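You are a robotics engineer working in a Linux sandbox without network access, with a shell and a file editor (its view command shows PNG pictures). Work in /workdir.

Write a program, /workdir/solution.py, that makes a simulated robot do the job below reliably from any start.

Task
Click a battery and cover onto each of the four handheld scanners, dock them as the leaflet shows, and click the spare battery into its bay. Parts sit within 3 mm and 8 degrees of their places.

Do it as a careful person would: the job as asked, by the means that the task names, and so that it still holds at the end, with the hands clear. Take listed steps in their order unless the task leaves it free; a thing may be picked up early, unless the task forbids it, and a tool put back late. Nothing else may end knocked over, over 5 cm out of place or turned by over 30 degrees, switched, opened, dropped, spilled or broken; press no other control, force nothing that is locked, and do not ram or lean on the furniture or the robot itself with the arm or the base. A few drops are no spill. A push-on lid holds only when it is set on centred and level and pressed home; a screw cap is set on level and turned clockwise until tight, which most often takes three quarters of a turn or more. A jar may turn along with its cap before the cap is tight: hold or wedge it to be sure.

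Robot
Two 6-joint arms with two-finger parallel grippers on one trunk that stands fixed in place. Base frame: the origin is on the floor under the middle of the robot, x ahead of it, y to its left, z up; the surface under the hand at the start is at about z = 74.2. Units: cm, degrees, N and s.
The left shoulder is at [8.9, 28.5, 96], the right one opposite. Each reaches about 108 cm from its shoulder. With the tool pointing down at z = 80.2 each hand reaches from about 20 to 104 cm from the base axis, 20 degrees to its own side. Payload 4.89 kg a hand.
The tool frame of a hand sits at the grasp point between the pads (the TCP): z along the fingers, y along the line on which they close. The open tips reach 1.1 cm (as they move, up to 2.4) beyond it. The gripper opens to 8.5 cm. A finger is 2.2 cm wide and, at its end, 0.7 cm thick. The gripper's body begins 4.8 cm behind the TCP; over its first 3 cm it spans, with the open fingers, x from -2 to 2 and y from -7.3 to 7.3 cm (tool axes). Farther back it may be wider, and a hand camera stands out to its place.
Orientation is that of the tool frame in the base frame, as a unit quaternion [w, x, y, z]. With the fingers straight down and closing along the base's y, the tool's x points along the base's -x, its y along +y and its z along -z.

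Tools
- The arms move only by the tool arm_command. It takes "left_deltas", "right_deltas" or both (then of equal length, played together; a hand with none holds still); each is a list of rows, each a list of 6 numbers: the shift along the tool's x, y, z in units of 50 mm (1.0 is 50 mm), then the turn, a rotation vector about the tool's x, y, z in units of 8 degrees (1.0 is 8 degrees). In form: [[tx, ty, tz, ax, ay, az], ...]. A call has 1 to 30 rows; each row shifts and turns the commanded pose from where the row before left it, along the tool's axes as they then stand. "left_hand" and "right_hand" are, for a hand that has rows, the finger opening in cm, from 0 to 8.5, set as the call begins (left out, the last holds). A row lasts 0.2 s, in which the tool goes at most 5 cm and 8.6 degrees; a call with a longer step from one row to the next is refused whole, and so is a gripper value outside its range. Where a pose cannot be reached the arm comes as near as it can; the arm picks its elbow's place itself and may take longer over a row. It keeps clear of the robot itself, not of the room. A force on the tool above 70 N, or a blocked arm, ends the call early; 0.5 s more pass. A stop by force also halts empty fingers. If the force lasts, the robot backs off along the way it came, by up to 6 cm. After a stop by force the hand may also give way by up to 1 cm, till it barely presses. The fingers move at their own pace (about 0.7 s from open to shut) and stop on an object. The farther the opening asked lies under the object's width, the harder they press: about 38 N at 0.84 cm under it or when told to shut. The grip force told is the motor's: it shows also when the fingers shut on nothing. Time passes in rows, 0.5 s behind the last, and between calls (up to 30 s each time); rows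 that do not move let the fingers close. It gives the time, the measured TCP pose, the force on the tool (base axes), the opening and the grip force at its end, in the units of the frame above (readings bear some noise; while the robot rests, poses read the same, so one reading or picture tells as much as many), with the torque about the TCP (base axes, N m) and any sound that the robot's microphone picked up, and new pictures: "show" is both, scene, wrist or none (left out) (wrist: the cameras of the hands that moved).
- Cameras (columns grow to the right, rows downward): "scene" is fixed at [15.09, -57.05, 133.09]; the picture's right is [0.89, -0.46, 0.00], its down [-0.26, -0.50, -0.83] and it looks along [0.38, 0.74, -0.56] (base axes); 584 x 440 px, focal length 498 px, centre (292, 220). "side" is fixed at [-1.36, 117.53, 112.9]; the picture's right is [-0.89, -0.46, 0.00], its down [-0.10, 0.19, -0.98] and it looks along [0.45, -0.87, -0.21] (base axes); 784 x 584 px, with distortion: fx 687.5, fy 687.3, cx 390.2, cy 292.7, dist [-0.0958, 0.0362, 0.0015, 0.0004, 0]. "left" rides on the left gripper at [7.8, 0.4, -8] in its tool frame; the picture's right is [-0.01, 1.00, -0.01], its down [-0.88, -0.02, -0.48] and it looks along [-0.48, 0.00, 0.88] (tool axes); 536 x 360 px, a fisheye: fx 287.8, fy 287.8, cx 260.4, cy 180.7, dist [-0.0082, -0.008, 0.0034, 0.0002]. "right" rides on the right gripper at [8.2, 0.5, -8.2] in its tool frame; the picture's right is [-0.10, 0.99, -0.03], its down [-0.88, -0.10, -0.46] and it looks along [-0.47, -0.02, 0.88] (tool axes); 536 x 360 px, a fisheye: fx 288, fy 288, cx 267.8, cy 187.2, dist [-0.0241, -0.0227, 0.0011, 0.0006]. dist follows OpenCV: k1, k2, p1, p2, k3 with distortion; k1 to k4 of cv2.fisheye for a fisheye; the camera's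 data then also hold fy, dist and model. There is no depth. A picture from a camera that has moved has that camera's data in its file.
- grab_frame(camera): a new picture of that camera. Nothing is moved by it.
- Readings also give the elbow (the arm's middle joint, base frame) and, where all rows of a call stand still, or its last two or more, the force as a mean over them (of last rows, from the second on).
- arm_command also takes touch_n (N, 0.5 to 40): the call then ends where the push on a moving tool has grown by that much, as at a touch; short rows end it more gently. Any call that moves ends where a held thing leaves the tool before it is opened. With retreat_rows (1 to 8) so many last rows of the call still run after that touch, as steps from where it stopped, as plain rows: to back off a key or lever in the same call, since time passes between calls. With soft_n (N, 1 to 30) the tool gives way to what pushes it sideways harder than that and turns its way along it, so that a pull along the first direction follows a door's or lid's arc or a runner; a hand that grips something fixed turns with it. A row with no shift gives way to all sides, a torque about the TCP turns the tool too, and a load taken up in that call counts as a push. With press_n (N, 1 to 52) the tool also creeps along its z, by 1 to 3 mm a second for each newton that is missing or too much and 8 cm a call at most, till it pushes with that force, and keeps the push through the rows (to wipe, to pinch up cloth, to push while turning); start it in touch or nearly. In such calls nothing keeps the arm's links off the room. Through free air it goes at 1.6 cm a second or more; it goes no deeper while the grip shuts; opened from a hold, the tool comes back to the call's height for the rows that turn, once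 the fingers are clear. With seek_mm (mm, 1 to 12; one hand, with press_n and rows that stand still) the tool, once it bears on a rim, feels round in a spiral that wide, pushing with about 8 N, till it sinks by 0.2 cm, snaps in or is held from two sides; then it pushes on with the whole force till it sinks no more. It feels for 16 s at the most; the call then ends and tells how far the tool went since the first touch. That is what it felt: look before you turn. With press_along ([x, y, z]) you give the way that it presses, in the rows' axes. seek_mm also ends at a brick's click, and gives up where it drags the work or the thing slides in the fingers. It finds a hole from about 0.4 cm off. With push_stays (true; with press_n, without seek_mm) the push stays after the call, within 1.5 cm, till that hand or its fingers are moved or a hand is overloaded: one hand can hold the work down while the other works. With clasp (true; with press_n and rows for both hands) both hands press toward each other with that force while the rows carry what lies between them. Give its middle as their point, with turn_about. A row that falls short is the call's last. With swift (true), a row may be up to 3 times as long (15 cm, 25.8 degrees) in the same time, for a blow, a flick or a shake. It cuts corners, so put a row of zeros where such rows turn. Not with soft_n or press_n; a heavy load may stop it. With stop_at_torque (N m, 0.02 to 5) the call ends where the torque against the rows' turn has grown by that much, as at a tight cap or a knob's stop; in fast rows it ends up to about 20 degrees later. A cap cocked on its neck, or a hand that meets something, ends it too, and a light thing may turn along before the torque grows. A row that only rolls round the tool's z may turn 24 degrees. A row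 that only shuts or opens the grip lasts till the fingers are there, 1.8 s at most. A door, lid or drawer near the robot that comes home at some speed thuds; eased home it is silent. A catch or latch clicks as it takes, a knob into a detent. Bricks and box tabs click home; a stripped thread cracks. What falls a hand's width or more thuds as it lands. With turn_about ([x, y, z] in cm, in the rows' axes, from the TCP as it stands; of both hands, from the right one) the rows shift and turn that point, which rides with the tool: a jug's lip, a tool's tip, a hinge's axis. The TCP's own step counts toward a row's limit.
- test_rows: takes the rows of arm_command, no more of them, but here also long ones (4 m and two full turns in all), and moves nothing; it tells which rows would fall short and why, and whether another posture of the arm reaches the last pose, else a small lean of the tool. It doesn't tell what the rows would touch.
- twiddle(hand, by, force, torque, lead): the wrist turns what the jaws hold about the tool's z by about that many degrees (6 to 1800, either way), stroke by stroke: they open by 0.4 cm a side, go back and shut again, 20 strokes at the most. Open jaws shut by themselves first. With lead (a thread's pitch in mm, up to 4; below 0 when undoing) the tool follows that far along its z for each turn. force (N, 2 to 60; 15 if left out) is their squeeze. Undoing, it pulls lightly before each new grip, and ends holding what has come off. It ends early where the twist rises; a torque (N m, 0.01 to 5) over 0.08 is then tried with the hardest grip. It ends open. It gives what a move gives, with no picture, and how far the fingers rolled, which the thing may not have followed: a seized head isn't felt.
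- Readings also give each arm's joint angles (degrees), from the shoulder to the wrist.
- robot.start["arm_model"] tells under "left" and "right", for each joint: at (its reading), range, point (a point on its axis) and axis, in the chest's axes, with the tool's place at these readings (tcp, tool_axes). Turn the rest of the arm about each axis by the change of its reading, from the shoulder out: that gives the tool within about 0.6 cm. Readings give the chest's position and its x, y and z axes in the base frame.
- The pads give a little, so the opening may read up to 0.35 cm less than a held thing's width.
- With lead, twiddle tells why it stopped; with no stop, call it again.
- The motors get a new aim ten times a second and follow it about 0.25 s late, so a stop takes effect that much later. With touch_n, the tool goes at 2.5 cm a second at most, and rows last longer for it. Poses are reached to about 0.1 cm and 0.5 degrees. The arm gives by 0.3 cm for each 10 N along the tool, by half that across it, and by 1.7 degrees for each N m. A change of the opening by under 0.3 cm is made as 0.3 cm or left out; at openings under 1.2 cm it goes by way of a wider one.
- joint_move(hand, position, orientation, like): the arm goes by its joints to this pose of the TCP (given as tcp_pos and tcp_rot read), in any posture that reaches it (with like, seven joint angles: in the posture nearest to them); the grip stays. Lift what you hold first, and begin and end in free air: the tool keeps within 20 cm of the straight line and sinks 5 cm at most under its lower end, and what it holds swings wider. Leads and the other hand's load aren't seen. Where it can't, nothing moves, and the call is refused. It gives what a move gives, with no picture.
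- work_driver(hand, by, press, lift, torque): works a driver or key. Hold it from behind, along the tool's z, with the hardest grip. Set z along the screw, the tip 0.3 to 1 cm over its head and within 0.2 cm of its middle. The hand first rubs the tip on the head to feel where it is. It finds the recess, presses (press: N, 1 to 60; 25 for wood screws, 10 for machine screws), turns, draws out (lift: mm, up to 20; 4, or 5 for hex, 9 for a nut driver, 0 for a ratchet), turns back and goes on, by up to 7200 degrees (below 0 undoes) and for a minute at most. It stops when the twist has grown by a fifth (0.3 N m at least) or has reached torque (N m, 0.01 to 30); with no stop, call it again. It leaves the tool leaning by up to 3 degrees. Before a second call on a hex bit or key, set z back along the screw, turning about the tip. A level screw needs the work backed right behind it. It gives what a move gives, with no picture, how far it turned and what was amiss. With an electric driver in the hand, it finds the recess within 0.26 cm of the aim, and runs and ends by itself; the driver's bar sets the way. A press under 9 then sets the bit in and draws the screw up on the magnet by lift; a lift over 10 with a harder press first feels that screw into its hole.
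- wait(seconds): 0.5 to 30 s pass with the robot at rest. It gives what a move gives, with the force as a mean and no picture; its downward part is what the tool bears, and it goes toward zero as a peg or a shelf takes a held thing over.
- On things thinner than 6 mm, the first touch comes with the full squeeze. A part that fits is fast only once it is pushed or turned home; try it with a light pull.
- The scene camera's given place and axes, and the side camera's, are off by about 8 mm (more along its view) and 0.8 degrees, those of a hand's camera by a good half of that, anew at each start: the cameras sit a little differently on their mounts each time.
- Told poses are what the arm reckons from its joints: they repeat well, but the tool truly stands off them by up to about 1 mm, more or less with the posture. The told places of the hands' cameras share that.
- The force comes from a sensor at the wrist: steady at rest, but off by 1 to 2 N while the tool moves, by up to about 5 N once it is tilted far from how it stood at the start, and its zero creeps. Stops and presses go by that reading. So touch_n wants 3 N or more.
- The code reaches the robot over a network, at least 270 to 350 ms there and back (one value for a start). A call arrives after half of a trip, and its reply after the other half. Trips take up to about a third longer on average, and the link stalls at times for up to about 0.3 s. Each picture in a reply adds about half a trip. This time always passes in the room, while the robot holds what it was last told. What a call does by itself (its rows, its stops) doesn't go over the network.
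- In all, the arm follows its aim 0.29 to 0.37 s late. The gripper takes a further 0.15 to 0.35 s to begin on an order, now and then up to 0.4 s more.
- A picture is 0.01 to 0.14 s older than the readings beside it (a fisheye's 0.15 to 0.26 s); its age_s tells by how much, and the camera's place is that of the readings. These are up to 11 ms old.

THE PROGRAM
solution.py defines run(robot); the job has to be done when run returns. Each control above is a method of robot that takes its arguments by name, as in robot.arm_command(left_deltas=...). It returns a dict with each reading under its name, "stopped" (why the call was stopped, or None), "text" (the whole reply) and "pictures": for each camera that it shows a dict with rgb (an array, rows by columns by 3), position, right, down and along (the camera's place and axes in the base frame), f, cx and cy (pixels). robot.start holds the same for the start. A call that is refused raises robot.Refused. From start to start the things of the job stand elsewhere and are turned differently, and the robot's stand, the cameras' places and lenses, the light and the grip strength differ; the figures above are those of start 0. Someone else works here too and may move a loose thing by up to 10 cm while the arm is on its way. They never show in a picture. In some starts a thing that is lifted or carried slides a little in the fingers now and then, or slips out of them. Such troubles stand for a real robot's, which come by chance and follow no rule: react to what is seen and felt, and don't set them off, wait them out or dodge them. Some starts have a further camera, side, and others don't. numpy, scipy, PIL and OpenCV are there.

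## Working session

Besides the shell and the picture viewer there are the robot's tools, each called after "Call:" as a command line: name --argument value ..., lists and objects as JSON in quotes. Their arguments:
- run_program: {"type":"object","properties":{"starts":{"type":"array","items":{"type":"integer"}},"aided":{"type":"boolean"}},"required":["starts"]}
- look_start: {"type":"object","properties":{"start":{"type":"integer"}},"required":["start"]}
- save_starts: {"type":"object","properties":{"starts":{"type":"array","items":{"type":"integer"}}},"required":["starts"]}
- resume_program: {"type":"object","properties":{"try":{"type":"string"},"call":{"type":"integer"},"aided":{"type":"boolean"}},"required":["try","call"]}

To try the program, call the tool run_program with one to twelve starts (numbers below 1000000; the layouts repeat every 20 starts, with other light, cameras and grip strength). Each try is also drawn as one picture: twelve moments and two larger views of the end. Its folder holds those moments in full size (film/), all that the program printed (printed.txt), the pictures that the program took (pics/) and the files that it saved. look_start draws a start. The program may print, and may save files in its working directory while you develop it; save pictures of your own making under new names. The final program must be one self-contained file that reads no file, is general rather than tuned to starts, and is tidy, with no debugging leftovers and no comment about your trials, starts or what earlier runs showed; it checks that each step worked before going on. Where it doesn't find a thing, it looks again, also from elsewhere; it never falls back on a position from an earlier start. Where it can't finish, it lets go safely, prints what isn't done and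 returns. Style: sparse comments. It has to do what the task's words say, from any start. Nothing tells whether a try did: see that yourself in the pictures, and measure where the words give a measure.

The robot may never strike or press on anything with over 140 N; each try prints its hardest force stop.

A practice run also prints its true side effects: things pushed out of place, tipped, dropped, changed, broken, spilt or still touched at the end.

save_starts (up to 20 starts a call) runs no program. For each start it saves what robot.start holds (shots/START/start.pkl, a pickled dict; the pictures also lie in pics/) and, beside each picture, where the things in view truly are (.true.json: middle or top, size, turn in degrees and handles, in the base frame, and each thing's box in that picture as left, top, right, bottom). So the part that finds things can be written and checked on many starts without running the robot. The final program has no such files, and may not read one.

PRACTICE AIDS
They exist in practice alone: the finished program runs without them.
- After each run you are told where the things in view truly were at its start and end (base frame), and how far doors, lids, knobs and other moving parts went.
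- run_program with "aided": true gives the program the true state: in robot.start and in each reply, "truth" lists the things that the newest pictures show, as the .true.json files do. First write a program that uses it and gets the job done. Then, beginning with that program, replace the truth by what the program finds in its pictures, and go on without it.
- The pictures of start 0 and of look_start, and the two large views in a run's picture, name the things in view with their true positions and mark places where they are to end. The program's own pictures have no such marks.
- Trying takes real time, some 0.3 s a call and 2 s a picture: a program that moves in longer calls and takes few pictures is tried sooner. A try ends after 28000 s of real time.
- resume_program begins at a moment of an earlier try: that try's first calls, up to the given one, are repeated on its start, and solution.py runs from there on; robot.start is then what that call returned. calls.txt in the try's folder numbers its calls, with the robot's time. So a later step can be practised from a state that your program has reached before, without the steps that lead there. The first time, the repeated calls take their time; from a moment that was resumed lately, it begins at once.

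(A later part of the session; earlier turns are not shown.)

```bash
cd /workdir/dev && cat src/4_arm.py
```

```text
# ---------------------------------------------------------------- the arms

STILL = [[0.0] * 6] * 3
FLOOR = 5.2  # a hand that stays this far over the bench clears all that lies on it


class Grip:
    """A way to hold a thing: the tool's pose in the thing's frame, and the fingers' play before they shut."""

    def __init__(self, tool, width, play, cost=0.0):
        self.tool, self.width, self.play, self.cost = tool, width, play, cost
        self.opening = min(width + play, 8.5)
        self.free = (1, 2, 3, 0, 5) if abs(tool[0, 1]) > 0.7 else (0, 2, 4, 1, 5)
        self.by_end = tool[1, 2] < -0.8 and tool[1, 3] > 4
        tips = apply(tool, [(x, 0, tip_depth(width)) for x in (-1.1, 1.1)])
        self.from_top = tool[2, 2] < -0.8 and tips[:, 2].min() > 0.1


def top_grips(shape, shifts=(0,), leans=(0, 12, -12, 28, -28), depths=((0.35, 0, 0),)):
    """Grips across the width or the length; a depth is the tips' height, their lead and a cost."""
    yaws = (90, -90) if shape is SCANNER else (90, -90, 0, 180)
    for yaw, shift, lean, (height, lead, cost), play in itertools.product(yaws, shifts, leans, depths, (1.8, 0.9)):
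        width, slant = shape.size[0 if yaw % 180 else 1], 1.1 * np.sin(np.radians(lean))
        if shape is BATTERY and yaw % 180 == 0:
            height = max(height, 0.6)  # the bay's corner walls stand under the fingertips
        tips = frame(0, shift, height + abs(slant), yaw) @ DOWN @ frame(lead * slant, pitch=lean)
        cost += 0.3 * abs(shift) + 0.7 * (play < 1) + 1.5 * (yaw % 180 == 0)
        yield Grip(tips @ frame(z=-tip_depth(width)), width, play, cost)


def all_grips(shape):
    """Grips from every side, for a thing that lies any way up."""
    shifts, most = ((0, -2.2, 1.6, -4.5), 45) if shape is SCANNER else ((0,), 90)
    depths = ((0.35, 1, 0), (0.35, 0, 1.5), (0.7, 0.5, 3), (0.35, -1, 6))[:3 if shape is SCANNER else 4]
    for grip in top_grips(shape, shifts, range(-most, most + 1, 15), depths):
        yield grip
        yield Grip(shape.flipped(pitch=180) @ grip.tool, grip.width, grip.play, grip.cost)


def lean_cost(tool):
    return (np.degrees(np.arccos(np.clip(-tool[2, 2], -1, 1))) / 10) ** 2


GRIPS = {BATTERY: [*top_grips(BATTERY)], COVER: [*top_grips(COVER)], SCANNER: [*top_grips(SCANNER, (0, -2.2, 1.6))]}
END_GRIPS = [Grip(frame(0, 5.8, 0.93, roll=90) @ frame(yaw=-90, pitch=-lean) @ frame(z=-0.4, yaw=yaw), 5.6, 1.0,
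                  abs(lean - 12) / 12 + yaw / 60) for yaw in (0, 180) for lean in (12, 0, 26, -14)]
PRODS = [Grip(frame(0, 7.35, 1.88 + max(-lean, 0) / 60, roll=90) @ frame(yaw=-90, pitch=-lean)
              @ frame(-1.1, 0, 1 - tip_depth(0), yaw), 0, 0, abs(lean - 12) / 12 + yaw / 60)
         for yaw in (0, 180) for lean in (12, 0, 26, -14)]


@functools.lru_cache(maxsize=500)
def outline(opening, shape=None, grip=None):
    """Balls (x, y, z, radius) in the tool frame that make up a gripper, its camera and what it holds."""
    tip, inner = tip_depth(opening), opening / 2
    balls = [(x, s * (inner + t * (0.7 + 0.5 * h)), tip - h, 0) for s, t, h, x in itertools.product(
        (-1, 1), (0, 1), (0, 0.9, 1.6, 2.4, 3.2, 4), (-1.1, -0.4, 0.4, 1.1))]
    span = max(4.4, inner + 1.2)
    balls += [(0, y, z, 2) for y in np.linspace(-span, span, 7) for z in (-6.4, -8.5)]
    balls += [(0, 0, z, 4.2) for z in (-11, -15, -18.5)] + [(8.3, 0, -8.5, 2.8), (5, 0, -11, 2)]
    balls += [(-4.7, y, z, 1) for y in (-1, 1) for z in (-9, -11.5, -14)]
    for centre, half in shape.blocks if shape else ():
        points = centre + half * list(itertools.product((-1, 0, 1), np.linspace(-1, 1, 7), (-1, 1)))
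        balls += [(*p, 0) for p in apply(inv(grip.tool), points)]
    return np.array(balls)


@functools.lru_cache(maxsize=500)
def compatible(grip, other):
    """Whether two hands can hold the same thing by these grips."""
    points, radii = outline(8)[:, :3], outline(8)[:, 3]
    return (cdist(apply(grip.tool, points), apply(other.tool, points)) - radii - radii[:, None]).min() > 0.8


def underside(poses, balls):
    """The height of an outline's lowest point at each pose, with some room to spare under its bulky parts."""
    return (poses[..., 2, :3] @ balls[:, :3].T - 1.4 * balls[:, 3]).min(-1) + poses[..., 2, 3]


LEANS = np.array([DOWN @ frame(pitch=lean) for lean in range(-32, 62)])


def laying(shape, grip):
    """The cost of putting a held thing down, and the tool's pose for it over a spot at the origin.

    It is cheapest to leave it the right way up; on its side it is half way there.
    """
    poses = LEANS @ inv(grip.tool) @ shape.middle
    low = np.minimum(underside(LEANS, outline(grip.width, shape, grip)), underside(LEANS, outline(grip.width)) - 0.15)
    upright = poses[:, 2, 2]
    axis = np.where(abs(upright) > 0.5, 2, abs(poses[:, 2, :2]).argmax(1))
    fall = np.maximum(poses[:, 2, 3] - low - shape.size[axis] / 2, 0)
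    sideways = 25 + 8 * axis + 60 * fall + 100 * abs(upright) + NEVER * (shape.kind is SCANNER)
    costs = np.where(axis == 2, 50 * (upright < 0) + 8 * fall, sideways)
    k = np.argmin(costs)
    return costs[k], frame(*-poses[k, :2, 3], -low[k]) @ LEANS[k]


class Space:
    """What a hand has to keep clear of."""

    def __init__(self, scene, *without, extra=(), balls=None, floor=-1.0):
        self.ground, self.floor, self.balls = scene.ground, scene.bench + floor, balls
        placed = scene.placed(*without, *(t for t in scene.things if t.held)) + list(extra)
        self.solids = Solids(placed + self.ground.fixtures) if self.ground else None

    def clearance(self, balls):
        """The least clearance of each set of balls."""
        points, radii = balls[..., :3].reshape(-1, 3), balls[..., 3].ravel()
        gap = points[:, 2] - self.floor - 1.5 * (radii > 0)
        if self.ground:
            gap = np.minimum(gap, np.minimum(self.solids.distance(points), self.ground.distance(points)))
        if self.balls is not None:
            gap = np.minimum(gap, (cdist(points, self.balls[:, :3]) - self.balls[:, 3]).min(1))
        return (gap - radii).reshape(balls.shape[:-1]).min(-1)


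class Hand:
    """One arm: where it reaches, how it moves, and what it holds."""

    def __init__(self, robot, name):
        self.robot, self.name, self.side = robot, name, 1 if name == "left" else -1
        self.base = np.add(robot.start["chest position"], robot.start["arm_model"][name]["point"][0])
        self.park = frame(42, 55 * self.side, 108) @ DOWN
        self.mount_error = np.zeros(6)
        self.load = self.grip = None
        self.clicked, self.fumbles = False, 0
        self.read(robot.start)
        self.camera = inv(self.pose) @ camera_pose(robot.start["pictures"][name])

    def read(self, reply):
        w, x, y, z = reply[self.name + "_tcp_rot"]
        self.pose = frame(*reply[self.name + "_tcp_pos"])
        self.pose[:3, :3] = Rotation.from_quat([x, y, z, w]).as_matrix()
        self.opening = reply[self.name + "_opening"]
        self.force = np.array(reply.get(self.name + "_mean force", reply[self.name + "_wrist_force"]))
        self.listen(reply)
        if self.load:
            self.load.pose = self.pose @ inv(self.grip.tool)

    def listen(self, reply):
        """A part snaps as it latches, and pops if it comes loose again."""
        sounds = str(reply.get("heard"))
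        if "snap" in sounds or "pop" in sounds:
            self.clicked = sounds.rfind("snap") > sounds.rfind("pop")

    def hold(self, thing, grip):
        self.load, self.grip, thing.held = thing, grip, True
        thing.pose = self.pose @ inv(grip.tool)

    def forget_load(self):
        self.load.held, self.fumbles = False, 0
        self.load = self.grip = None

    def wrist(self, position, axis):
        """The wrist's three joints behind a tool, the tool's x at zero roll, and the normal of the arm's plane."""
        last = position - 24.2 * axis
        dx, dy, _ = np.moveaxis(last - self.base, -1, 0)
        azimuth = np.arctan2(dy, dx) + self.side * np.arcsin(np.minimum(13.4 / np.hypot(dx, dy), 1))
        normal = np.stack([np.sin(azimuth), -np.cos(azimuth), 0 * azimuth], -1)
        link = unit(np.cross(normal, axis))
        return np.stack([last - 10 * link - 12.7 * self.side * normal, last - 10 * link, last], -2), -link, normal

    def roll(self, poses):
        rest = self.wrist(poses[..., :3, 3], poses[..., :3, 2])[1]
        return np.arctan2(-(rest * poses[..., :3, 1]).sum(-1), (rest * poses[..., :3, 0]).sum(-1))

    def leeway(self, poses):
        """How far (about cm) poses lie within the arm's reach; below zero they lie outside."""
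        joints, _, normal = self.wrist(poses[..., :3, 3], poses[..., :3, 2])
        stretch = norm(joints[..., 0, :] - self.base, axis=-1)
        folded = -self.side * (normal * poses[..., :3, 2]).sum(-1)  # toward the forearm
        turn = np.degrees(abs(self.roll(poses)))
        return np.min([81.3 - stretch, stretch - 24, (174 - turn) / 6, (0.95 + folded) * 30, (0.77 - folded) * 40], 0)

    def balls(self, poses, local):
        """The balls of an outline and of the wrist, at each of the poses."""
        points = np.einsum("pij,nj->pni", poses[:, :3, :3], local[:, :3]) + poses[:, None, :3, 3]
        points = np.concatenate([points, self.wrist(poses[:, :3, 3], poses[:, :3, 2])[0]], 1)
        return np.dstack([points, np.broadcast_to(np.r_[local[:, 3], 6.5, 6.5, 6.5], points.shape[:2])])

    def outline(self, opening=None):
        return outline(max(self.opening, opening or 0), self.load and self.load.shape, self.grip)

    def line(self, a, b, step):
        """Poses from a (left out) to b, at most `step` cm apart, that keep the last joint within its range."""
        first, last = self.roll(a), self.roll(b)
        turn = np.degrees(abs(last - first) + norm(a[:3, 2] - b[:3, 2]))
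        count = int(max(apart(a, b) / step, turn / 7.5)) + 1
        while True:
            t = np.linspace(0, 1, count + 1)[:, None]
            poses = np.tile(np.eye(4), (count + 1, 1, 1))
            position, axis = a[:3, 3] * (1 - t) + b[:3, 3] * t, unit(a[:3, 2] * (1 - t) + b[:3, 2] * t)
            rest, roll = self.wrist(position, axis)[1], first * (1 - t) + last * t
            x = rest * np.cos(roll) + np.cross(axis, rest) * np.sin(roll)
            poses[:, :3] = np.stack([x, np.cross(axis, x), axis, position], -1)
            cosines = ((poses[1:, :3, :3] * poses[:-1, :3, :3]).sum((1, 2)) - 1) / 2
            if cosines.min() > np.cos(np.radians(8.3)) or count > 200:
                return list(poses[1:])
            count += 1 + count // 8

    def raised(self, pose, z):
        pose = frame(z=max(z - pose[2, 3], 0)) @ pose
        inward = frame(*0.6 * unit((self.base - pose[:3, 3]) * (1, 1, 0)))
        for _ in range(30):
            if self.leeway(pose) < 0.8:
                pose = inward @ pose
        return pose

    def climbs(self, pose, heights):
        """The corners of a way up to each of the heights; they bend inward where the reach ends."""
        tops = [self.raised(pose, z) for z in heights]
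        return [[top] if top[0, 3] == pose[0, 3] else tops[:k + 1] for k, top in enumerate(tops)]

    def route(self, goal, space, opening=None):
        """The corners of the shortest of a few plain ways to a pose that keeps clear of everything."""
        start, local = self.pose, self.outline(opening)
        heights = space.floor + np.array([12, 20, 29])
        exits = [[]] + self.climbs(start, heights) + [[start @ frame(z=-10)]]
        entries = [[]] + [climb[::-1] for climb in self.climbs(goal, heights)]
        entries += [[frame(10 * np.cos(a), 10 * np.sin(a), 1) @ goal] for a in np.arange(8) * np.pi / 4]
        home = [frame(48, 25 * self.side, heights[-1] + 2) @ DOWN]
        ways = [[start, *a, *via, *b, goal] for via in ([], home) for a in exits for b in entries]
        ends = space.clearance(self.balls(np.array([start, goal]), local)) - 0.15
        best = (-1.2, None)
        for way in sorted(ways, key=lambda w: sum(apart(a, b) + 2 for a, b in zip(w, w[1:]))):
            poses = np.array([p for a, b in zip(way, way[1:]) for p in self.line(a, b, 2.0)])
            if self.leeway(poses).min() < min(self.leeway(start), 0.0):
                continue
            gone = norm(poses[:, None, :3, 3] - [start[:3, 3], goal[:3, 3]], axis=-1)
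            wanted = np.minimum((ends + 0.1 * gone).min(1), 1.6)
            spare = (space.clearance(self.balls(poses, local)) - wanted).min()
            if spare >= 0:
                return way[1:]
            best = max(best, (spare, way[1:]), key=lambda b: b[0])
        if best[1] is None:
            raise Trouble(f"the {self.name} hand finds no clear way")
        return best[1]

    def send(self, rows, contact=False, **how):
        """Play rows; tells whether an expected contact ended them. Any other stop is a Trouble."""
        for k in range(0, len(rows), 30):
            try:
                reply = self.robot.arm_command(**{self.name + "_deltas": rows[k:k + 30]}, **how)
            except self.robot.Refused as refusal:
                raise Trouble(str(refusal))
            self.read(reply)
            if self.load and self.opening < self.grip.width - 0.6:
                thing = self.load
                self.forget_load()
                thing.lost = thing.astray = True
                raise Trouble(f"the {thing.shape.name} slipped out of the {self.name} hand")
            if reply["stopped"]:
                if contact and ("as much as was asked" in reply["stopped"] or "passed its limit" in reply["stopped"]):
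                    return True
                raise Trouble(reply["stopped"])
        return False

    def move(self, *corners, opening=None, step=4.0, touch=None, press=None):
        """Go through poses in straight lines, halting briefly at each."""
        if self.leeway(corners[-1]) < min(self.leeway(self.pose), 0.0):
            raise Trouble(f"out of the {self.name} arm's reach")
        poses = [self.pose]
        for corner in corners:
            poses += self.line(poses[-1], corner, step) + [corner]
        rows = [[*map(float, np.r_[(inv(a) @ b)[:3, 3] / 5, turn_between(a, b) / 8])] for a, b in zip(poses, poses[1:])]
        how = {self.name + "_hand": opening, "touch_n": touch, "press_n": press}
        return self.send(rows, bool(touch), **{key: float(value) for key, value in how.items() if value is not None})

    def fingers(self, opening):
        self.send(STILL, **{self.name + "_hand": float(opening)})

    def nudge(self, shift):
        return self.send([[*map(float, shift @ self.pose[:3, :3] / 15), 0.0, 0.0, 0.0]] * 3 + STILL, contact=True)

    def push(self, lowest):
        """From a touch, press down ever harder until a click, giving way to side forces; then ease off."""
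        rest, aim = self.force, self.pose[:3, 3].copy()
        for _ in range(9):
            felt = self.force - rest
            more = min(13, 61 - norm(felt))
            if self.clicked or more < 3 or self.pose[2, 3] < lowest:
                break
            shift = np.r_[0.024 * felt[:2], -0.036 * more]
            aim += shift
            if self.nudge(shift):
                return
        self.nudge(self.pose[:3, 3] - aim)

    def look(self):
        reply = self.robot.grab_frame(camera=self.name)
        picture = reply["pictures"][self.name]
        self.listen(reply)
        self.pose = camera_pose(picture) @ inv(self.camera)
        if self.load:
            self.load.pose = self.pose @ inv(self.grip.tool)
        return View(picture, self, self.pose, self.opening)
```

```bash
cd /workdir/dev && sed -n 1,330p src/5_job.py
```

```text
# ---------------------------------------------------------------- the job

STANDOFF = 6.0
HOVER = 3.8
FLIPS = (frame(), frame(yaw=180))
FITTED = {SCANNER: LOADED, LOADED: COVERED, DOCK: STOCKED}
TAKES = {SCANNER: BATTERY, LOADED: COVER, DOCK: BATTERY}
SETBACKS = (Trouble, ValueError, IndexError)  # the last two arise where a picture shows nothing of use


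def bay(target):
    return target.pose @ (SPARE_BAY if target.shape is DOCK else SCANNER_BAY)


def handing(grip, dockings, pocket=None):
    """The cheapest of the other hand's dockings that can follow on a grip, if possible into this pocket."""
    return cheapest((cost + NEVER * (not compatible(grip, end_grip)) + 100 * (pocket not in (None, k)), k, end_grip)
                    for cost, k, end_grip in dockings)


def vantage(point, distance, yaw, pitch, loaded=False):
    """The tool pose from which its camera sees a point past the fingers and what they hold."""
    off_axis = np.radians(8 if loaded else 22)
    behind = frame(distance * np.sin(off_axis) - 8, 0, 8 - distance * np.cos(off_axis))
    return frame(*point, yaw) @ DOWN @ frame(pitch=pitch) @ behind


class Job:
    def __init__(self, robot):
        self.hands = [Hand(robot, "left"), Hand(robot, "right")]
        self.middle = np.mean([hand.pose[1, 3] for hand in self.hands])
        self.scene = Scene()
        self.surveyed = False
        self.rounds = 0

    # getting about

    def other(self, hand):
        return self.hands[hand is self.hands[0]]

    def remoteness(self, point):
        """How far a point lies beyond easy reach."""
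        return max(min(norm(point - hand.base) for hand in self.hands) - 72, 0)

    def airspace(self, hand):
        other = self.other(hand)
        balls = other.balls(other.pose[None], other.outline())[0]
        return Space(self.scene, extra=self.scene.haunts(), balls=balls, floor=FLOOR - 1.6)

    def travel(self, hand, goal, opening=None, alone=True):
        other = self.other(hand)
        if alone and apart(other.pose, other.park) > 2:
            self.travel(other, other.park, alone=False)
        hand.move(*hand.route(goal, self.airspace(hand), opening), opening=opening)

    def strain(self, hand, poses, local, space, margin=0.0):
        """The cost of working at some poses: it grows near the end of the reach and near other things."""
        poses = np.array(poses)
        leeway = hand.leeway(poses).min()
        if leeway < 0.7:
            return NEVER
        clearance = space.clearance(hand.balls(poses, local)).min() - margin
        return NEVER if clearance < -0.2 else max(0, 3 - leeway) + 8 * max(0, 0.7 - clearance)

    def back_off(self, hand):
        if self.airspace(hand).clearance(hand.balls(hand.pose[None], hand.outline()))[0] < 0.5:
            away = lifted(hand.pose, 5) if hand.load else hand.pose @ frame(z=-STANDOFF)
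            hand.move(hand.raised(away, 0))

    # looking

    def glance(self, point, distance, angles, hands=None):
        """A view of a point, from the first of the (turn, pitch) angles that a hand can take."""
        hands = hands or [hand for hand in self.hands if hand.load] or self.hands
        space = Space(self.scene, extra=self.scene.haunts(), floor=FLOOR - 1.6)
        for (turn, pitch), hand in itertools.product(angles, sorted(hands, key=lambda h: norm(point - h.base))):
            bearing = np.degrees(np.arctan2(*(point - hand.base)[1::-1])) + 12 * hand.side
            pose = vantage(point, distance, bearing + turn, pitch, hand.load)
            opening = None if hand.load else 8.5
            if self.strain(hand, [pose], hand.outline(opening), space, margin=1.5) < NEVER:
                self.travel(hand, pose, opening)
                return [hand.look()]
        return []

    def inspect(self, point, distance, turn=0):
        return self.glance(point, distance, [(turn + t, p) for p in (15, 0, -15) for t in (0, 70, -70, 140)])

    def circle(self, point, distance):
        """A view of a point from above, and slanting ones from three sides."""
        views = self.inspect(point, distance) or self.inspect(point, distance + 9)
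        for turn in (-120, 0, 120):
            angles = [(turn + t, -12) for t in (0, 30, -30)] + [(turn + t, 50) for t in (180, 150, 210)]
            views += self.glance(point, distance, angles) or self.glance(point, distance + 9, angles)
        return views

    def overview(self):
        """Pictures of the whole bench, each time from somewhere else."""
        x, spread = ((70, 0), (60, 7), (76, -6))[self.rounds % 3]
        self.rounds += 1
        views = []
        for hand in self.hands:
            for y in (35 + spread, 13 + spread):
                pose = vantage((x, self.middle + hand.side * y, self.scene.bench), 43.3, 90 * hand.side, 15)
                self.travel(hand, hand.raised(pose, 0))
                views.append(hand.look())
        return views

    def survey(self):
        """Find all the things, map the bench and calibrate the hands' cameras."""
        scene = self.scene = Scene()
        views, close = [], []
        while scene.lacks(SCANNER) or scene.lacks(BATTERY):
            if len(views) == 12:
                raise Trouble("four scanners and five batteries are not all in sight")
            views += self.overview()
            for shape in (SCANNER, BATTERY):
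                scene.discover(views[-4:], shape)
        for hand in self.hands[::-1]:
            for turn, pitch in ((0, 25), (-100, 0), (100, 0), (0, -15)):
                angles = [(turn * share, pitch - less) for share in (1, 0.7) for less in (0, 10, 20)]
                close += self.glance(scene.centre + (3, 8 * hand.side, 0), 29, angles, [hand])
        calibrate(views + close, scene)
        scene.discover(views + close, DOCK)
        calibrate(views + close, scene)
        if scene.lacks(DOCK) or not scene.confirm(scene.dock, close):
            raise Trouble("the dock is not in sight")
        for _ in range(3):
            scene.ground = Ground(views[-4:], scene)
            self.find_covers(views[-4:])
            if not scene.lacks(COVER):
                scene.ground, self.surveyed = Ground(views[-4:], scene), True
                return
            views += self.overview()
        raise Trouble("not all four covers are in sight")

    def find_covers(self, views):
        """Covers are as dark as tape, crate and shadows, so a doubtful one gets a closer look."""
        scene, tried = self.scene, []
        for merit, pose in scene.search(views, COVER):
            if not scene.lacks(COVER) or len(tried) == 12:
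                break
            if not scene.has_room(COVER, pose) or any(apart(pose, other) < 3 for other in tried):
                continue
            tried.append(pose)
            if merit < 0.75:
                close = self.inspect(pose[:3, 3], 21, (-80, 0, 80)[self.rounds % 3])
                found = scene.search(close, COVER, pose[:2, 3], 8)
                merit, pose = found[0] if found else (0, None)
            if merit > 0.5:
                scene.things.append(Thing(COVER, pose))

    def locate(self, thing, view):
        """Refit a thing that is about to be touched; tells how far it is from where it was thought to be."""
        before = thing.pose
        if not self.scene.confirm(thing, [view]) and not self.scene.find(thing, [view], 13):
            thing.lost = True
            raise Trouble(f"a {thing.shape.name} is no longer in its place")
        return apart(before, thing.pose) + norm(turn_between(before, thing.pose)) / 8

    def hunt(self, thing):
        """Look for a lost thing round its last place, then all over the bench."""
        scene, point, tried = self.scene, np.r_[thing.pose[:2, 3], self.scene.bench], []
        for turn, radius in ((0, 22), (80, 22), (-80, 22), (None, None)):
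            views = self.inspect(point, 32 + abs(turn) / 12, turn) if radius else self.overview()
            scene.review(views)
            if not thing.astray and scene.find(thing, views, radius):
                return
            for lead in leads(views, scene, thing, radius)[:2] if thing is not scene.dock else ():
                if all(norm(lead - other) > 4 for other in tried):
                    tried.append(lead)
                    close = self.circle(lead, 18 + thing.shape.size[1] / 2)
                    scene.review(close)
                    if close and trace(close + views, scene, thing, lead):
                        return
        thing.vain_hunts += 1
        raise Trouble(f"a {thing.shape.name} is nowhere to be seen")

    def check_grip(self, hand, view):
        """See how the load really sits in the fingers."""
        thing, grip = hand.load, hand.grip
        placed = self.scene.blockers(thing, thing.shape, thing.pose)
        pose, support, _ = best_fit([view], thing.shape, thing.pose, grip.free, ((0.4, 4), (1.5, 20)), placed)
        if support < 0.55:
            raise Trouble(f"cannot make out how the {thing.shape.name} sits in the {hand.name} hand")
        hand.hold(thing, Grip(inv(pose) @ hand.pose, grip.width, grip.play))

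    # weighing the ways to do a step

    def pick_cost(self, hand, thing, grip, space):
        tool = thing.pose @ grip.tool
        poses = [tool, tool @ frame(z=-STANDOFF / 2), tool @ frame(z=-STANDOFF), lifted(tool, STANDOFF)]
        return (grip.cost + self.strain(hand, poses, outline(grip.opening), space) + 0.02 * apart(tool, hand.park)
                + 2 * sum(apart(tool, other) < 0.5 and norm(turn_between(tool, other)) < 10 for other in thing.tried))

    def pick_costs(self, thing, extra=()):
        space = Space(self.scene, thing, extra=extra)
        return {(hand, grip): lean_cost(grip.tool) + self.pick_cost(hand, thing, grip, space)
                for hand, grip in itertools.product(self.hands, GRIPS[thing.shape.kind])}

    def seat_cost(self, hand, shape, grip, seat, space):
        tool = seat @ grip.tool
        return self.strain(hand, [tool, lifted(tool, HOVER + 0.7)], outline(grip.width + 1, shape, grip), space)

    def bay_cost(self, hand, shape, grip, target, space):
        return cheapest((self.seat_cost(hand, shape, grip, bay(target) @ flip, space), flip) for flip in FLIPS)

    def ghosts(self):
        """The scanners as they will stand in the dock."""
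        return [(self.scene.dock.pose @ seat, COVERED.blocks) for seat in DOCKED]

    def pairings(self, kind, targets):
        """For each target a part, with the hand and grip for it, such that the whole costs least."""
        parts, table = self.scene.all(kind), {}
        picks = {(part, late): self.pick_costs(part, self.ghosts() if late else ())
                 for part in parts for late in {target.shape is DOCK for target in targets}}
        for target in targets:
            late = target.shape is DOCK
            space = Space(self.scene, target, extra=self.ghosts() if late else ())
            seats = {(hand, grip): self.bay_cost(hand, kind, grip, target, space)[0]
                     for hand, grip in itertools.product(self.hands, GRIPS[kind])}
            for part in parts:
                cost, hand, grip = cheapest((picks[part, late][way] + seats[way], *way) for way in seats)
                cost = min(cost, NEVER) + 0.03 * apart(part.pose, target.pose)
                cost += 0.2 * late * self.remoteness(part.pose[:3, 3])
                awkward = target if min(seats.values()) >= NEVER else part
                table[part, target] = (cost, part, target, hand, grip, awkward)
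        rows, columns = linear_sum_assignment([[table[part, target][0] for target in targets] for part in parts])
        return [table[parts[row], targets[column]] for row, column in zip(rows, columns)]

    def dockings(self, hand, grips):
        """What it costs the hand to dock a scanner, as (cost, pocket, grip) for all free pockets."""
        scene = self.scene
        space = Space(scene, scene.dock, *(t for t in scene.things if t.astray))
        taken = {t.pocket for t in scene.things}
        return [(grip.cost + self.seat_cost(hand, COVERED, grip, scene.dock.pose @ seat, space), k, grip)
                for grip in grips for k, seat in enumerate(DOCKED) if k not in taken]

    def meeting(self, giver, grip, end_grip):
        """The cost and the pose of a scanner in the air where one hand can pass it to the other."""
        taker, scene = self.other(giver), self.scene
        a, b = grip.tool[:3, 2], end_grip.tool[:3, 2]
        basis = np.eye(4)
        basis[:3, :3] = unit(a - b), np.cross(unit(a + b), unit(a - b)), unit(a + b)
        along = apply(inv(scene.ground.front), scene.dock.pose[:3, 3])[0]
        space, options = Space(scene, floor=FLOOR - 1.6), []
        held, empty = outline(grip.width, COVERED, grip), outline(8)
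        for aside, depth, height, swing in itertools.product((0, -12, 12, -24, 24), (15, 10), (11.5, 16), (0, -20, 20)):
            point = apply(scene.ground.front, (along + aside, depth, height))
            pose = frame(*point, swing - 90 * giver.side, roll=180) @ basis
            give, take = pose @ grip.tool, pose @ end_grip.tool
            cost = abs(aside) / 12 + (15 - depth) / 3 + (height - 11.5) / 2 + abs(swing) / 20
            cost += self.strain(giver, [give, give @ frame(z=-8)], held, space, margin=1.0)
            cost += self.strain(taker, [take, take @ frame(z=-8)], empty, space, margin=1.0)
            options.append((cost, pose))
            if cost < 0.5:
                break
        return cheapest(options)

    # the steps

    def close_on(self, hand, thing, grip):
        """From the standoff, slide the open fingers round a thing and shut them; returns the grip they got."""
        tool = thing.pose @ grip.tool
        standoff = tool @ frame(z=-STANDOFF)
        thing.tried.append(tool)
        hand.move(standoff)
        short = hand.move(tool, step=0.25, touch=6) and apart(hand.pose, tool)
        if short < max(thing.shape.size[2] - 1.05, 0.6 * thing.astray):
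            hand.fingers(0)
            if abs(hand.opening - grip.width) < 0.4:
                thing.misses = 0
                return Grip(grip.tool @ frame(z=-short), grip.width, grip.play)
            hand.fingers(grip.opening)
        hand.move(standoff)
        thing.lost = not thing.held
        thing.misses += 1
        thing.astray = thing.lost and (thing.astray or thing.misses > 1)
        raise Trouble(f"the {hand.name} hand missed the {thing.shape.name}")

    def pick(self, hand, thing, grip):
        if thing.misses > 2:
            return self.drag(thing)
        self.travel(hand, thing.pose @ grip.tool @ frame(z=-STANDOFF), grip.opening)
        if not thing.astray and self.locate(thing, hand.look()) > 1.2:
            return
        hand.hold(thing, self.close_on(hand, thing, grip))
        thing.pressed = thing.astray = False
        hand.move(lifted(hand.pose, STANDOFF), step=2.0)

    def let_go(self, hand, rise):
        opening = hand.grip.width + 1
        hand.forget_load()
        hand.fingers(min(opening, 8.5))
        hand.move(lifted(hand.pose, rise), step=2.0)

    def set_down(self, hand):
        """Lay the load on a free spot of the bench that both arms reach well, and no earlier try was made at."""
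        scene, thing, grip = self.scene, hand.load, hand.grip
        ground, space = scene.ground, Space(scene)
        awkward, tool = laying(thing.shape, grip)
        points = ground.grid[::3, ::3].reshape(-1, 3)
        points = points[ground.at(ground.room, points) > 4]
        points = points[space.solids.distance(points) > 3.5]
        reach = np.max([norm(points - h.base, axis=1) for h in self.hands], 0)
        rim = apply(tool @ inv(grip.tool), thing.shape.skin(2.5)[0])
        options = []
        for k, yaw in itertools.product(np.argsort(reach)[:500], range(0, 360, 30)):
            spot = frame(*points[k], yaw)
            around = apply(spot, rim)
            room = min(space.solids.distance(around).min(), ground.at(ground.room, around).min())
            if room > 1.5 and len(options) < 600:
                cost = self.seat_cost(hand, thing.shape, grip, spot @ tool @ inv(grip.tool), space)
                if cost < NEVER:
                    cost += 3 * sum(apart(spot, other) < 5 for other in thing.tried)
                    options.append((cost + 0.15 * max(reach[k], 78) + 2 * max(0, 4 - room), spot @ tool))
        if not options:
            raise Trouble(f"no free spot for the {thing.shape.name}")
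        tool = cheapest(options)[1]
        self.travel(hand, lifted(tool, STANDOFF))
        if not hand.move(lifted(tool, 0.6), step=1.0, touch=6):
            hand.move(lifted(tool, -1.5), step=0.1, touch=4)
        thing.lost = thing.astray = awkward > 2 or abs(hand.pose[2, 3] - tool[2, 3]) > 0.35
        self.let_go(hand, STANDOFF)
        thing.pose = frame(*thing.pose[:2, 3], scene.bench, heading(thing.pose))

    def retrieve(self, thing):
        """Pick up a thing that lies awkwardly, whichever way up, by the grip that gets it furthest."""
        space, shape, options = Space(self.scene, thing), thing.shape, []
```

```bash
cd /workdir/dev && sed -n 331,660p src/5_job.py
```

```text
        dockings = {hand: self.dockings(hand, END_GRIPS) if shape is COVERED else [] for hand in self.hands}
        body = Solids([(thing.pose, shape.blocks)])
        for grip in [*all_grips(shape.kind), *END_GRIPS * (shape is COVERED)]:
            tool, balls = thing.pose @ grip.tool, outline(grip.opening)
            lowest = min(underside(tool, balls), underside(tool, outline(grip.width)))
            if (tool[2, 2] > -0.45 or lowest < self.scene.bench + 0.15
                    or (body.distance(apply(tool, balls[:, :3])) - balls[:, 3]).min() < 0.3):
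                continue
            for hand in self.hands:
                onward = [laying(shape, grip)[0] + 4 * (shape is COVERED or not grip.from_top)]
                if shape is COVERED:
                    onward += [handing(grip, dockings[self.other(hand)])[0]]
                    onward += [cost for cost, _, end_grip in dockings[hand] if end_grip is grip]
                cost = min(onward) + 0.15 * lean_cost(tool) + self.pick_cost(hand, thing, grip, space)
                options.append((cost, hand, grip))
        cost, hand, grip = cheapest(options + [(NEVER, None, None)])
        if cost >= NEVER:
            return self.drag(thing)
        self.pick(hand, thing, grip)

    def drag(self, thing):
        """Work a thing that no hand can grip toward open bench: a fingertip draws it by its top, or tips it flat."""
        scene, shape, space = self.scene, thing.shape, Space(self.scene, thing)
        skin, middle = apply(thing.pose, shape.skin(1.2)[0]), apply(thing.pose, shape.middle[:3, 3])
        above = middle + 10 * UP
        top = above - 10 * UP * Solids([(thing.pose, shape.blocks)]).entries(above, middle[None]).min()
        on_edge, contact = abs(thing.pose[2, 2]) < 0.4, min(space.solids.distance(skin).min(), 0) - 0.2
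        options = []
        for yaw, length in itertools.product(range(0, 360, 20), (3, 5, 8)):
            way = frame(yaw=yaw)[:3, 0]
            footprint = (skin + length * way) * (1, 1, 0) + (scene.bench + 0.8) * UP
            room = np.minimum(space.solids.distance(footprint), scene.ground.at(scene.ground.room, footprint))
            rub = contact - min(space.solids.distance(skin + t * way).min() for t in range(length + 1))
            cost = (10 * np.mean(np.maximum(3 - room, 0) ** 2) + 30 * max(rub, 0) + 0.2 * abs(length - 5)
                    + on_edge * (6 * way @ thing.pose[:3, 2] + length)
                    + 0.02 * self.remoteness(middle + length * way) ** 2)
            start = top - on_edge * ((((middle - skin) @ way).max() + 1.8) * way + 0.7 * UP)
            for hand, turn, lean in itertools.product(self.hands, range(0, 360, 90), (0, 20, -20, 40, -40)):
                tip = frame(*start, yaw + turn) @ DOWN @ frame(pitch=lean)
                tool = tip @ frame(1.1 * np.sign(lean), 0, -tip_depth(0))
                end = frame(*(top - start + length * way)[:2]) @ tool
                effort = self.strain(hand, [lifted(tool, HOVER), tool, end], outline(0), space) + abs(lean) / 8
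                again = sum(apart(end, other) < 2 for other in thing.tried)
                if effort < NEVER:
                    options.append((cost + effort + 5 * again + 0.02 * apart(tool, hand.park), hand, tool, end))
        thing.misses = 0
        if not options:
            thing.lost = thing.astray = True
            raise Trouble(f"no hand gets at the {shape.name} as it lies")
        _, hand, tool, end = cheapest(options)
        self.travel(hand, lifted(tool, HOVER), 0.0)
        thing.lost = thing.astray = True
        thing.tried += [tool, end]
        if on_edge and not hand.move(tool, touch=4):
            hand.move(end, touch=10)
        elif not on_edge and hand.move(lifted(tool, -0.8), step=0.4, touch=4):
            hand.move(end @ inv(tool) @ hand.pose, step=0.5, press=6)
        hand.move(hand.raised(hand.pose, tool[2, 3] + HOVER), step=2.0)

    def fetch(self, kind, targets):
        """Pick up the part for one of the targets."""
        spare = [self.scene.dock] if kind is BATTERY and self.scene.dock not in targets else []
        cost, part, target, hand, grip, awkward = cheapest(
            pairing for pairing in self.pairings(kind, targets + spare) if pairing[2] in targets)
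        if cost >= NEVER:
            return self.retrieve(awkward)
        self.pick(hand, part, grip)
        if hand.load:
            self.insert(hand, [target])

    def insert(self, hand, targets):
        """Click the part in the hand into the bay of one of the targets."""
        scene, part = self.scene, hand.load
        cost, flip, target = cheapest((*self.bay_cost(hand, part.shape, hand.grip, t, Space(scene, t)), t)
                                      for t in targets)
        if cost >= NEVER or not hand.grip.from_top:
            return self.set_down(hand)
        self.travel(hand, lifted(bay(target) @ flip @ hand.grip.tool, HOVER))
        view, grip = hand.look(), hand.grip
        self.check_grip(hand, view)
        if self.locate(target, view) > 1.2 or apart(grip.tool, hand.grip.tool) > 1 or not hand.grip.from_top:
            return
        tool = bay(target) @ flip @ hand.grip.tool
        hand.clicked = False
        hand.move(lifted(tool, 1.9 if part.shape is COVER else 1.0), step=1.0, touch=6)
        if hand.move(lifted(tool, -0.6), step=0.3, touch=6) and hand.pose[2, 3] < tool[2, 3] + 0.6:
            hand.push(tool[2, 3] - 0.25)
        if not hand.clicked and abs(hand.pose[2, 3] - tool[2, 3] + 0.1) > 0.35:
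            hand.move(lifted(tool, HOVER), step=1.0)
            target.lost = True
            raise Trouble(f"the {part.shape.name} does not go into its bay")
        self.let_go(hand, HOVER)
        part.pose = bay(target)
        self.conclude(hand, part, target)

    def conclude(self, hand, part, target):
        """Book a part that has clicked, and see that it sits in its place."""
        if hand.clicked:
            self.scene.things.remove(part)
            target.shape = FITTED[target.shape]
        self.scene.jolt(target)
        for scanner in self.scene.riders(target):
            scanner.tried = []
        view = hand.look()
        self.locate(target, view)
        if not hand.clicked:
            self.locate(part, view)

    def press_home(self, part, target):
        """Press on a part that lies loose in its bay with shut fingers."""
        space, top = Space(self.scene, part, target), lifted(part.pose, part.shape.size[2])
        options = []
        for hand, yaw, lean in itertools.product(self.hands, range(0, 360, 45), (0, 15, -15)):
            tool = top @ frame(yaw=yaw) @ DOWN @ frame(pitch=lean) @ frame(z=-tip_depth(0))
            cost = self.strain(hand, [tool, lifted(tool, HOVER)], outline(0), space)
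            options.append((cost + abs(lean) / 4 + 0.02 * apart(tool, hand.pose), hand, tool))
        cost, hand, tool = cheapest(options)
        part.pressed = True
        if cost >= NEVER:
            return
        self.travel(hand, lifted(tool, HOVER), 0.0)
        hand.clicked = False
        if hand.move(lifted(tool, -0.6), step=0.4, touch=6):
            hand.push(tool[2, 3] - 0.5)
        hand.move(lifted(tool, HOVER + 2), step=2.0, opening=8.0)
        self.conclude(hand, part, target)

    def fetch_scanner(self, scanners):
        """Pick up the scanner that is hardest to get at once others stand in the dock, and pass it on."""
        dockings = {hand: self.dockings(self.other(hand), END_GRIPS) for hand in self.hands}
        free, table = sorted({k for _, k, _ in dockings[self.hands[0]]}), {}
        for scanner in scanners:
            picks = self.pick_costs(scanner)
            for k in free:
                cost, *way = cheapest((cost + handing(grip, dockings[hand], k)[0], hand, grip)
                                      for (hand, grip), cost in picks.items())
                table[scanner, k] = (min(cost, NEVER), scanner, k, *way)
        rows, columns = linear_sum_assignment([[table[scanner, k][0] for k in free] for scanner in scanners])
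        plans = [table[scanners[row], free[column]] for row, column in zip(rows, columns)]

        def urgency(plan):
            later = self.pick_costs(plan[1], self.ghosts())[plan[3], plan[4]]
            return later - self.pick_costs(plan[1])[plan[3], plan[4]] > 2

        cost, scanner, k, hand, grip = min(plans, key=lambda plan: (not urgency(plan), plan[0]))
        if cost >= NEVER:
            return self.retrieve(scanner)
        self.pick(hand, scanner, grip)
        if hand.load:
            self.pass_on(hand, k)

    def pass_on(self, giver, pocket=None):
        """The other hand takes the scanner by its top end, and docks it."""
        taker, scanner = self.other(giver), giver.load
        cost, pocket, end_grip = handing(giver.grip, self.dockings(taker, END_GRIPS), pocket)
        strain, pose = self.meeting(giver, giver.grip, end_grip)
        if cost + strain >= NEVER:
            return self.set_down(giver)
        self.travel(giver, pose @ giver.grip.tool)
        self.travel(taker, scanner.pose @ end_grip.tool @ frame(z=-8), 8.0, alone=False)
        self.check_grip(giver, giver.look())
        end_grip = self.close_on(taker, scanner, end_grip)
        giver.forget_load()
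        taker.hold(scanner, end_grip)
        giver.fingers(8.0)
        giver.move(giver.pose @ frame(z=-8))
        self.dock(taker, pocket)

    def dock(self, hand, pocket=None):
        scene, scanner = self.scene, hand.load
        cost, pocket = cheapest((cost + 100 * (k != pocket), k) for cost, k, _ in self.dockings(hand, [hand.grip]))
        if cost >= NEVER:
            return self.set_down(hand)
        self.travel(hand, lifted(scene.dock.pose @ DOCKED[pocket] @ hand.grip.tool, HOVER + 0.7))
        view, grip = hand.look(), hand.grip
        self.check_grip(hand, view)
        if self.locate(scene.dock, view) > 1.2 or norm(turn_between(grip.tool, hand.grip.tool)) > 4:
            return
        tool = scene.dock.pose @ DOCKED[pocket] @ frame(z=-0.05) @ hand.grip.tool
        hand.move(lifted(tool, 3.8), step=1.0)
        if not hand.move(lifted(tool, 0.4), step=0.5, touch=8):
            hand.move(lifted(tool, -0.6), step=0.1, touch=4)
        if hand.pose[2, 3] - tool[2, 3] > 0.7:
            hand.move(lifted(tool, HOVER + 0.7), step=1.0)
            raise Trouble("the scanner did not go down into its pocket")
        self.let_go(hand, HOVER + 0.7)
        scanner.pocket, scanner.tried = pocket, []
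        scene.put(scene.dock, scene.dock.pose)

    def prodding(self, scanner, face):
        """The cost, the hand and the tool's poses (by clearance and height) to prod a face of a docked scanner."""
        def at(prod, off, up):
            return scanner.pose @ face @ frame(0, up, off) @ prod.tool

        space = Space(self.scene, scanner)
        return cheapest((prod.cost + 0.02 * apart(scanner.pose, hand.pose)
                         + self.strain(hand, [at(prod, 1.7, 2.5), at(prod, -1.5, 0)], outline(0), space),
                         hand, functools.partial(at, prod)) for hand in self.hands for prod in PRODS)

    def straighten(self, scanner):
        """See that a docked scanner stands upright.

        Its battery may tip it against the pocket's back wall. Rocking it forward with a fingertip
        levers its foot up to that wall, where it has no room to lean. One that then stays leaning
        forward is only eased upright.
        """
        scene = self.scene
        cost, hand, at = self.prodding(scanner, frame())
        if cost < NEVER:
            self.travel(hand, at(-2, 2.5), 0.0)
        view = hand.look() if cost < NEVER else self.inspect(scanner.pose[:3, 3], 28)[0]
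        self.locate(scene.dock, view)
        seat = scanner.pose
        pose, support, _ = fit([view], COVERED, seat, (2, 3, 0, 1, 5), (0.7, 6), scene.blockers(scanner, COVERED, seat))
        if support < 0.5:
            scanner.pocket, scanner.lost, scanner.astray = None, True, True
            raise Trouble("a scanner is not in its pocket")
        lean = turn_between(seat, pose)[0]
        if lean < -1:
            scanner.rocks_over = True
            cost, hand, at = self.prodding(scanner, COVERED.flipped(pitch=180))
        if abs(lean) < 1 or len(scanner.tried) > 3 or cost >= NEVER:
            scanner.upright = True
            scanner.checks += 1
            return
        scanner.tried.append(at(0, 0))
        scene.jolt(scene.dock)
        self.travel(hand, at(1.7, 2.5), 0.0)
        if not hand.move(at(1.7, 0), touch=5):
            depth, step = (0.1, 0.05) if scanner.rocks_over else (1.5, 0.2)
            hand.move(at(-depth, 0), step=step, touch=4)
            hand.move(at(0.5, 0), step=0.1)
        hand.move(lifted(hand.pose, 2.5))

    def step(self):
        """Do the next thing; True when nothing is left."""
        scene = self.scene
        if not self.surveyed:
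            return self.survey()
        for thing in scene.things:
            if thing.lost:
                return self.hunt(thing)
        hand = next((hand for hand in self.hands if hand.load), None)
        lying = [t for t in scene.all(SCANNER) if t.pocket is None]
        shape = next((s for s in (SCANNER, LOADED, COVERED) if any(t.shape is s for t in lying)), scene.dock.shape)
        targets = [t for t in lying + [scene.dock] if t.shape is shape]
        astray = [t for t in scene.things if t.astray]
        if hand and hand.fumbles < 2 and not astray:
            if hand.load.shape is TAKES.get(shape):
                return self.insert(hand, targets)
            if hand.load.shape is shape is COVERED:
                return self.dock(hand) if hand.grip.by_end else self.pass_on(hand)
        if hand:
            return self.set_down(hand)
        for part, target in itertools.product(scene.all(TAKES.get(shape)), targets):
            if (apart(part.pose, bay(target)) < 0.4 and askew(part.pose, target.pose) < 6
                    and part.pose[2, 2] > 0.99 and not part.pressed):
                return self.press_home(part, target)
        if astray:
            return self.retrieve(max(astray, key=lambda t: t.pose[2, 3]))
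        unchecked = [t for t in scene.all(SCANNER) if not t.upright]
        if unchecked and not lying:
            return self.straighten(min(unchecked, key=lambda t: (t.checks, t.pocket)))
        if shape is COVERED:
            cost, spare, *_ = self.pairings(BATTERY, [scene.dock])[0]
            return self.retrieve(spare) if cost >= NEVER else self.fetch_scanner(targets)
        return shape is STOCKED or self.fetch(TAKES[shape], targets)

    def undone(self):
        """What is left to do, in words."""
        if not self.surveyed:
            return ["everything"]
        scanners = self.scene.all(SCANNER)
        counts = {"batteries to fit": sum(t.shape is SCANNER for t in scanners),
                  "covers to fit": sum(t.shape is not COVERED for t in scanners),
                  "scanners to dock": sum(t.pocket is None for t in scanners),
                  "scanners to check in the dock": sum(not t.upright for t in scanners),
                  "spare battery to stow": int(self.scene.dock.shape is DOCK)}
        return [f"{count} {what}" for what, count in counts.items() if count]

    def work(self):
        """Take step after step until the job is done, or no longer gets on."""
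        attempts = collections.Counter()
        while attempts[str(self.undone())] < 40:
            attempts[str(self.undone())] += 1
            try:
                if self.step():
                    return
            except SETBACKS as trouble:
                print(trouble)
                attempts[str(self.undone())] += 2
                for hand in self.hands:
                    hand.fumbles += bool(hand.load)
                    self.attempt(self.back_off, hand)

    def attempt(self, action, *arguments):
        try:
            action(*arguments)
        except SETBACKS as trouble:
            print(trouble)

    def leave_below(self, hand):
        """Lower the load onto whatever is under it, and let go if that bears it."""
        if hand.move(lifted(hand.pose, self.scene.bench + 1 - hand.pose[2, 3]), touch=5):
            self.let_go(hand, STANDOFF)

    def withdraw(self):
        """Put down whatever is still held, and bring both hands clear."""
        for hand in self.hands:
            if hand.load:
                self.attempt(self.set_down, hand)
            if hand.load:
                self.attempt(self.leave_below, hand)
        for hand in self.hands:
            self.attempt(self.travel, hand, hand.park, None, False)


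def run(robot):
    job = Job(robot)
    job.work()
    job.withdraw()
    print("not done: " + ", ".join(job.undone()) if job.undone() else "done")
```

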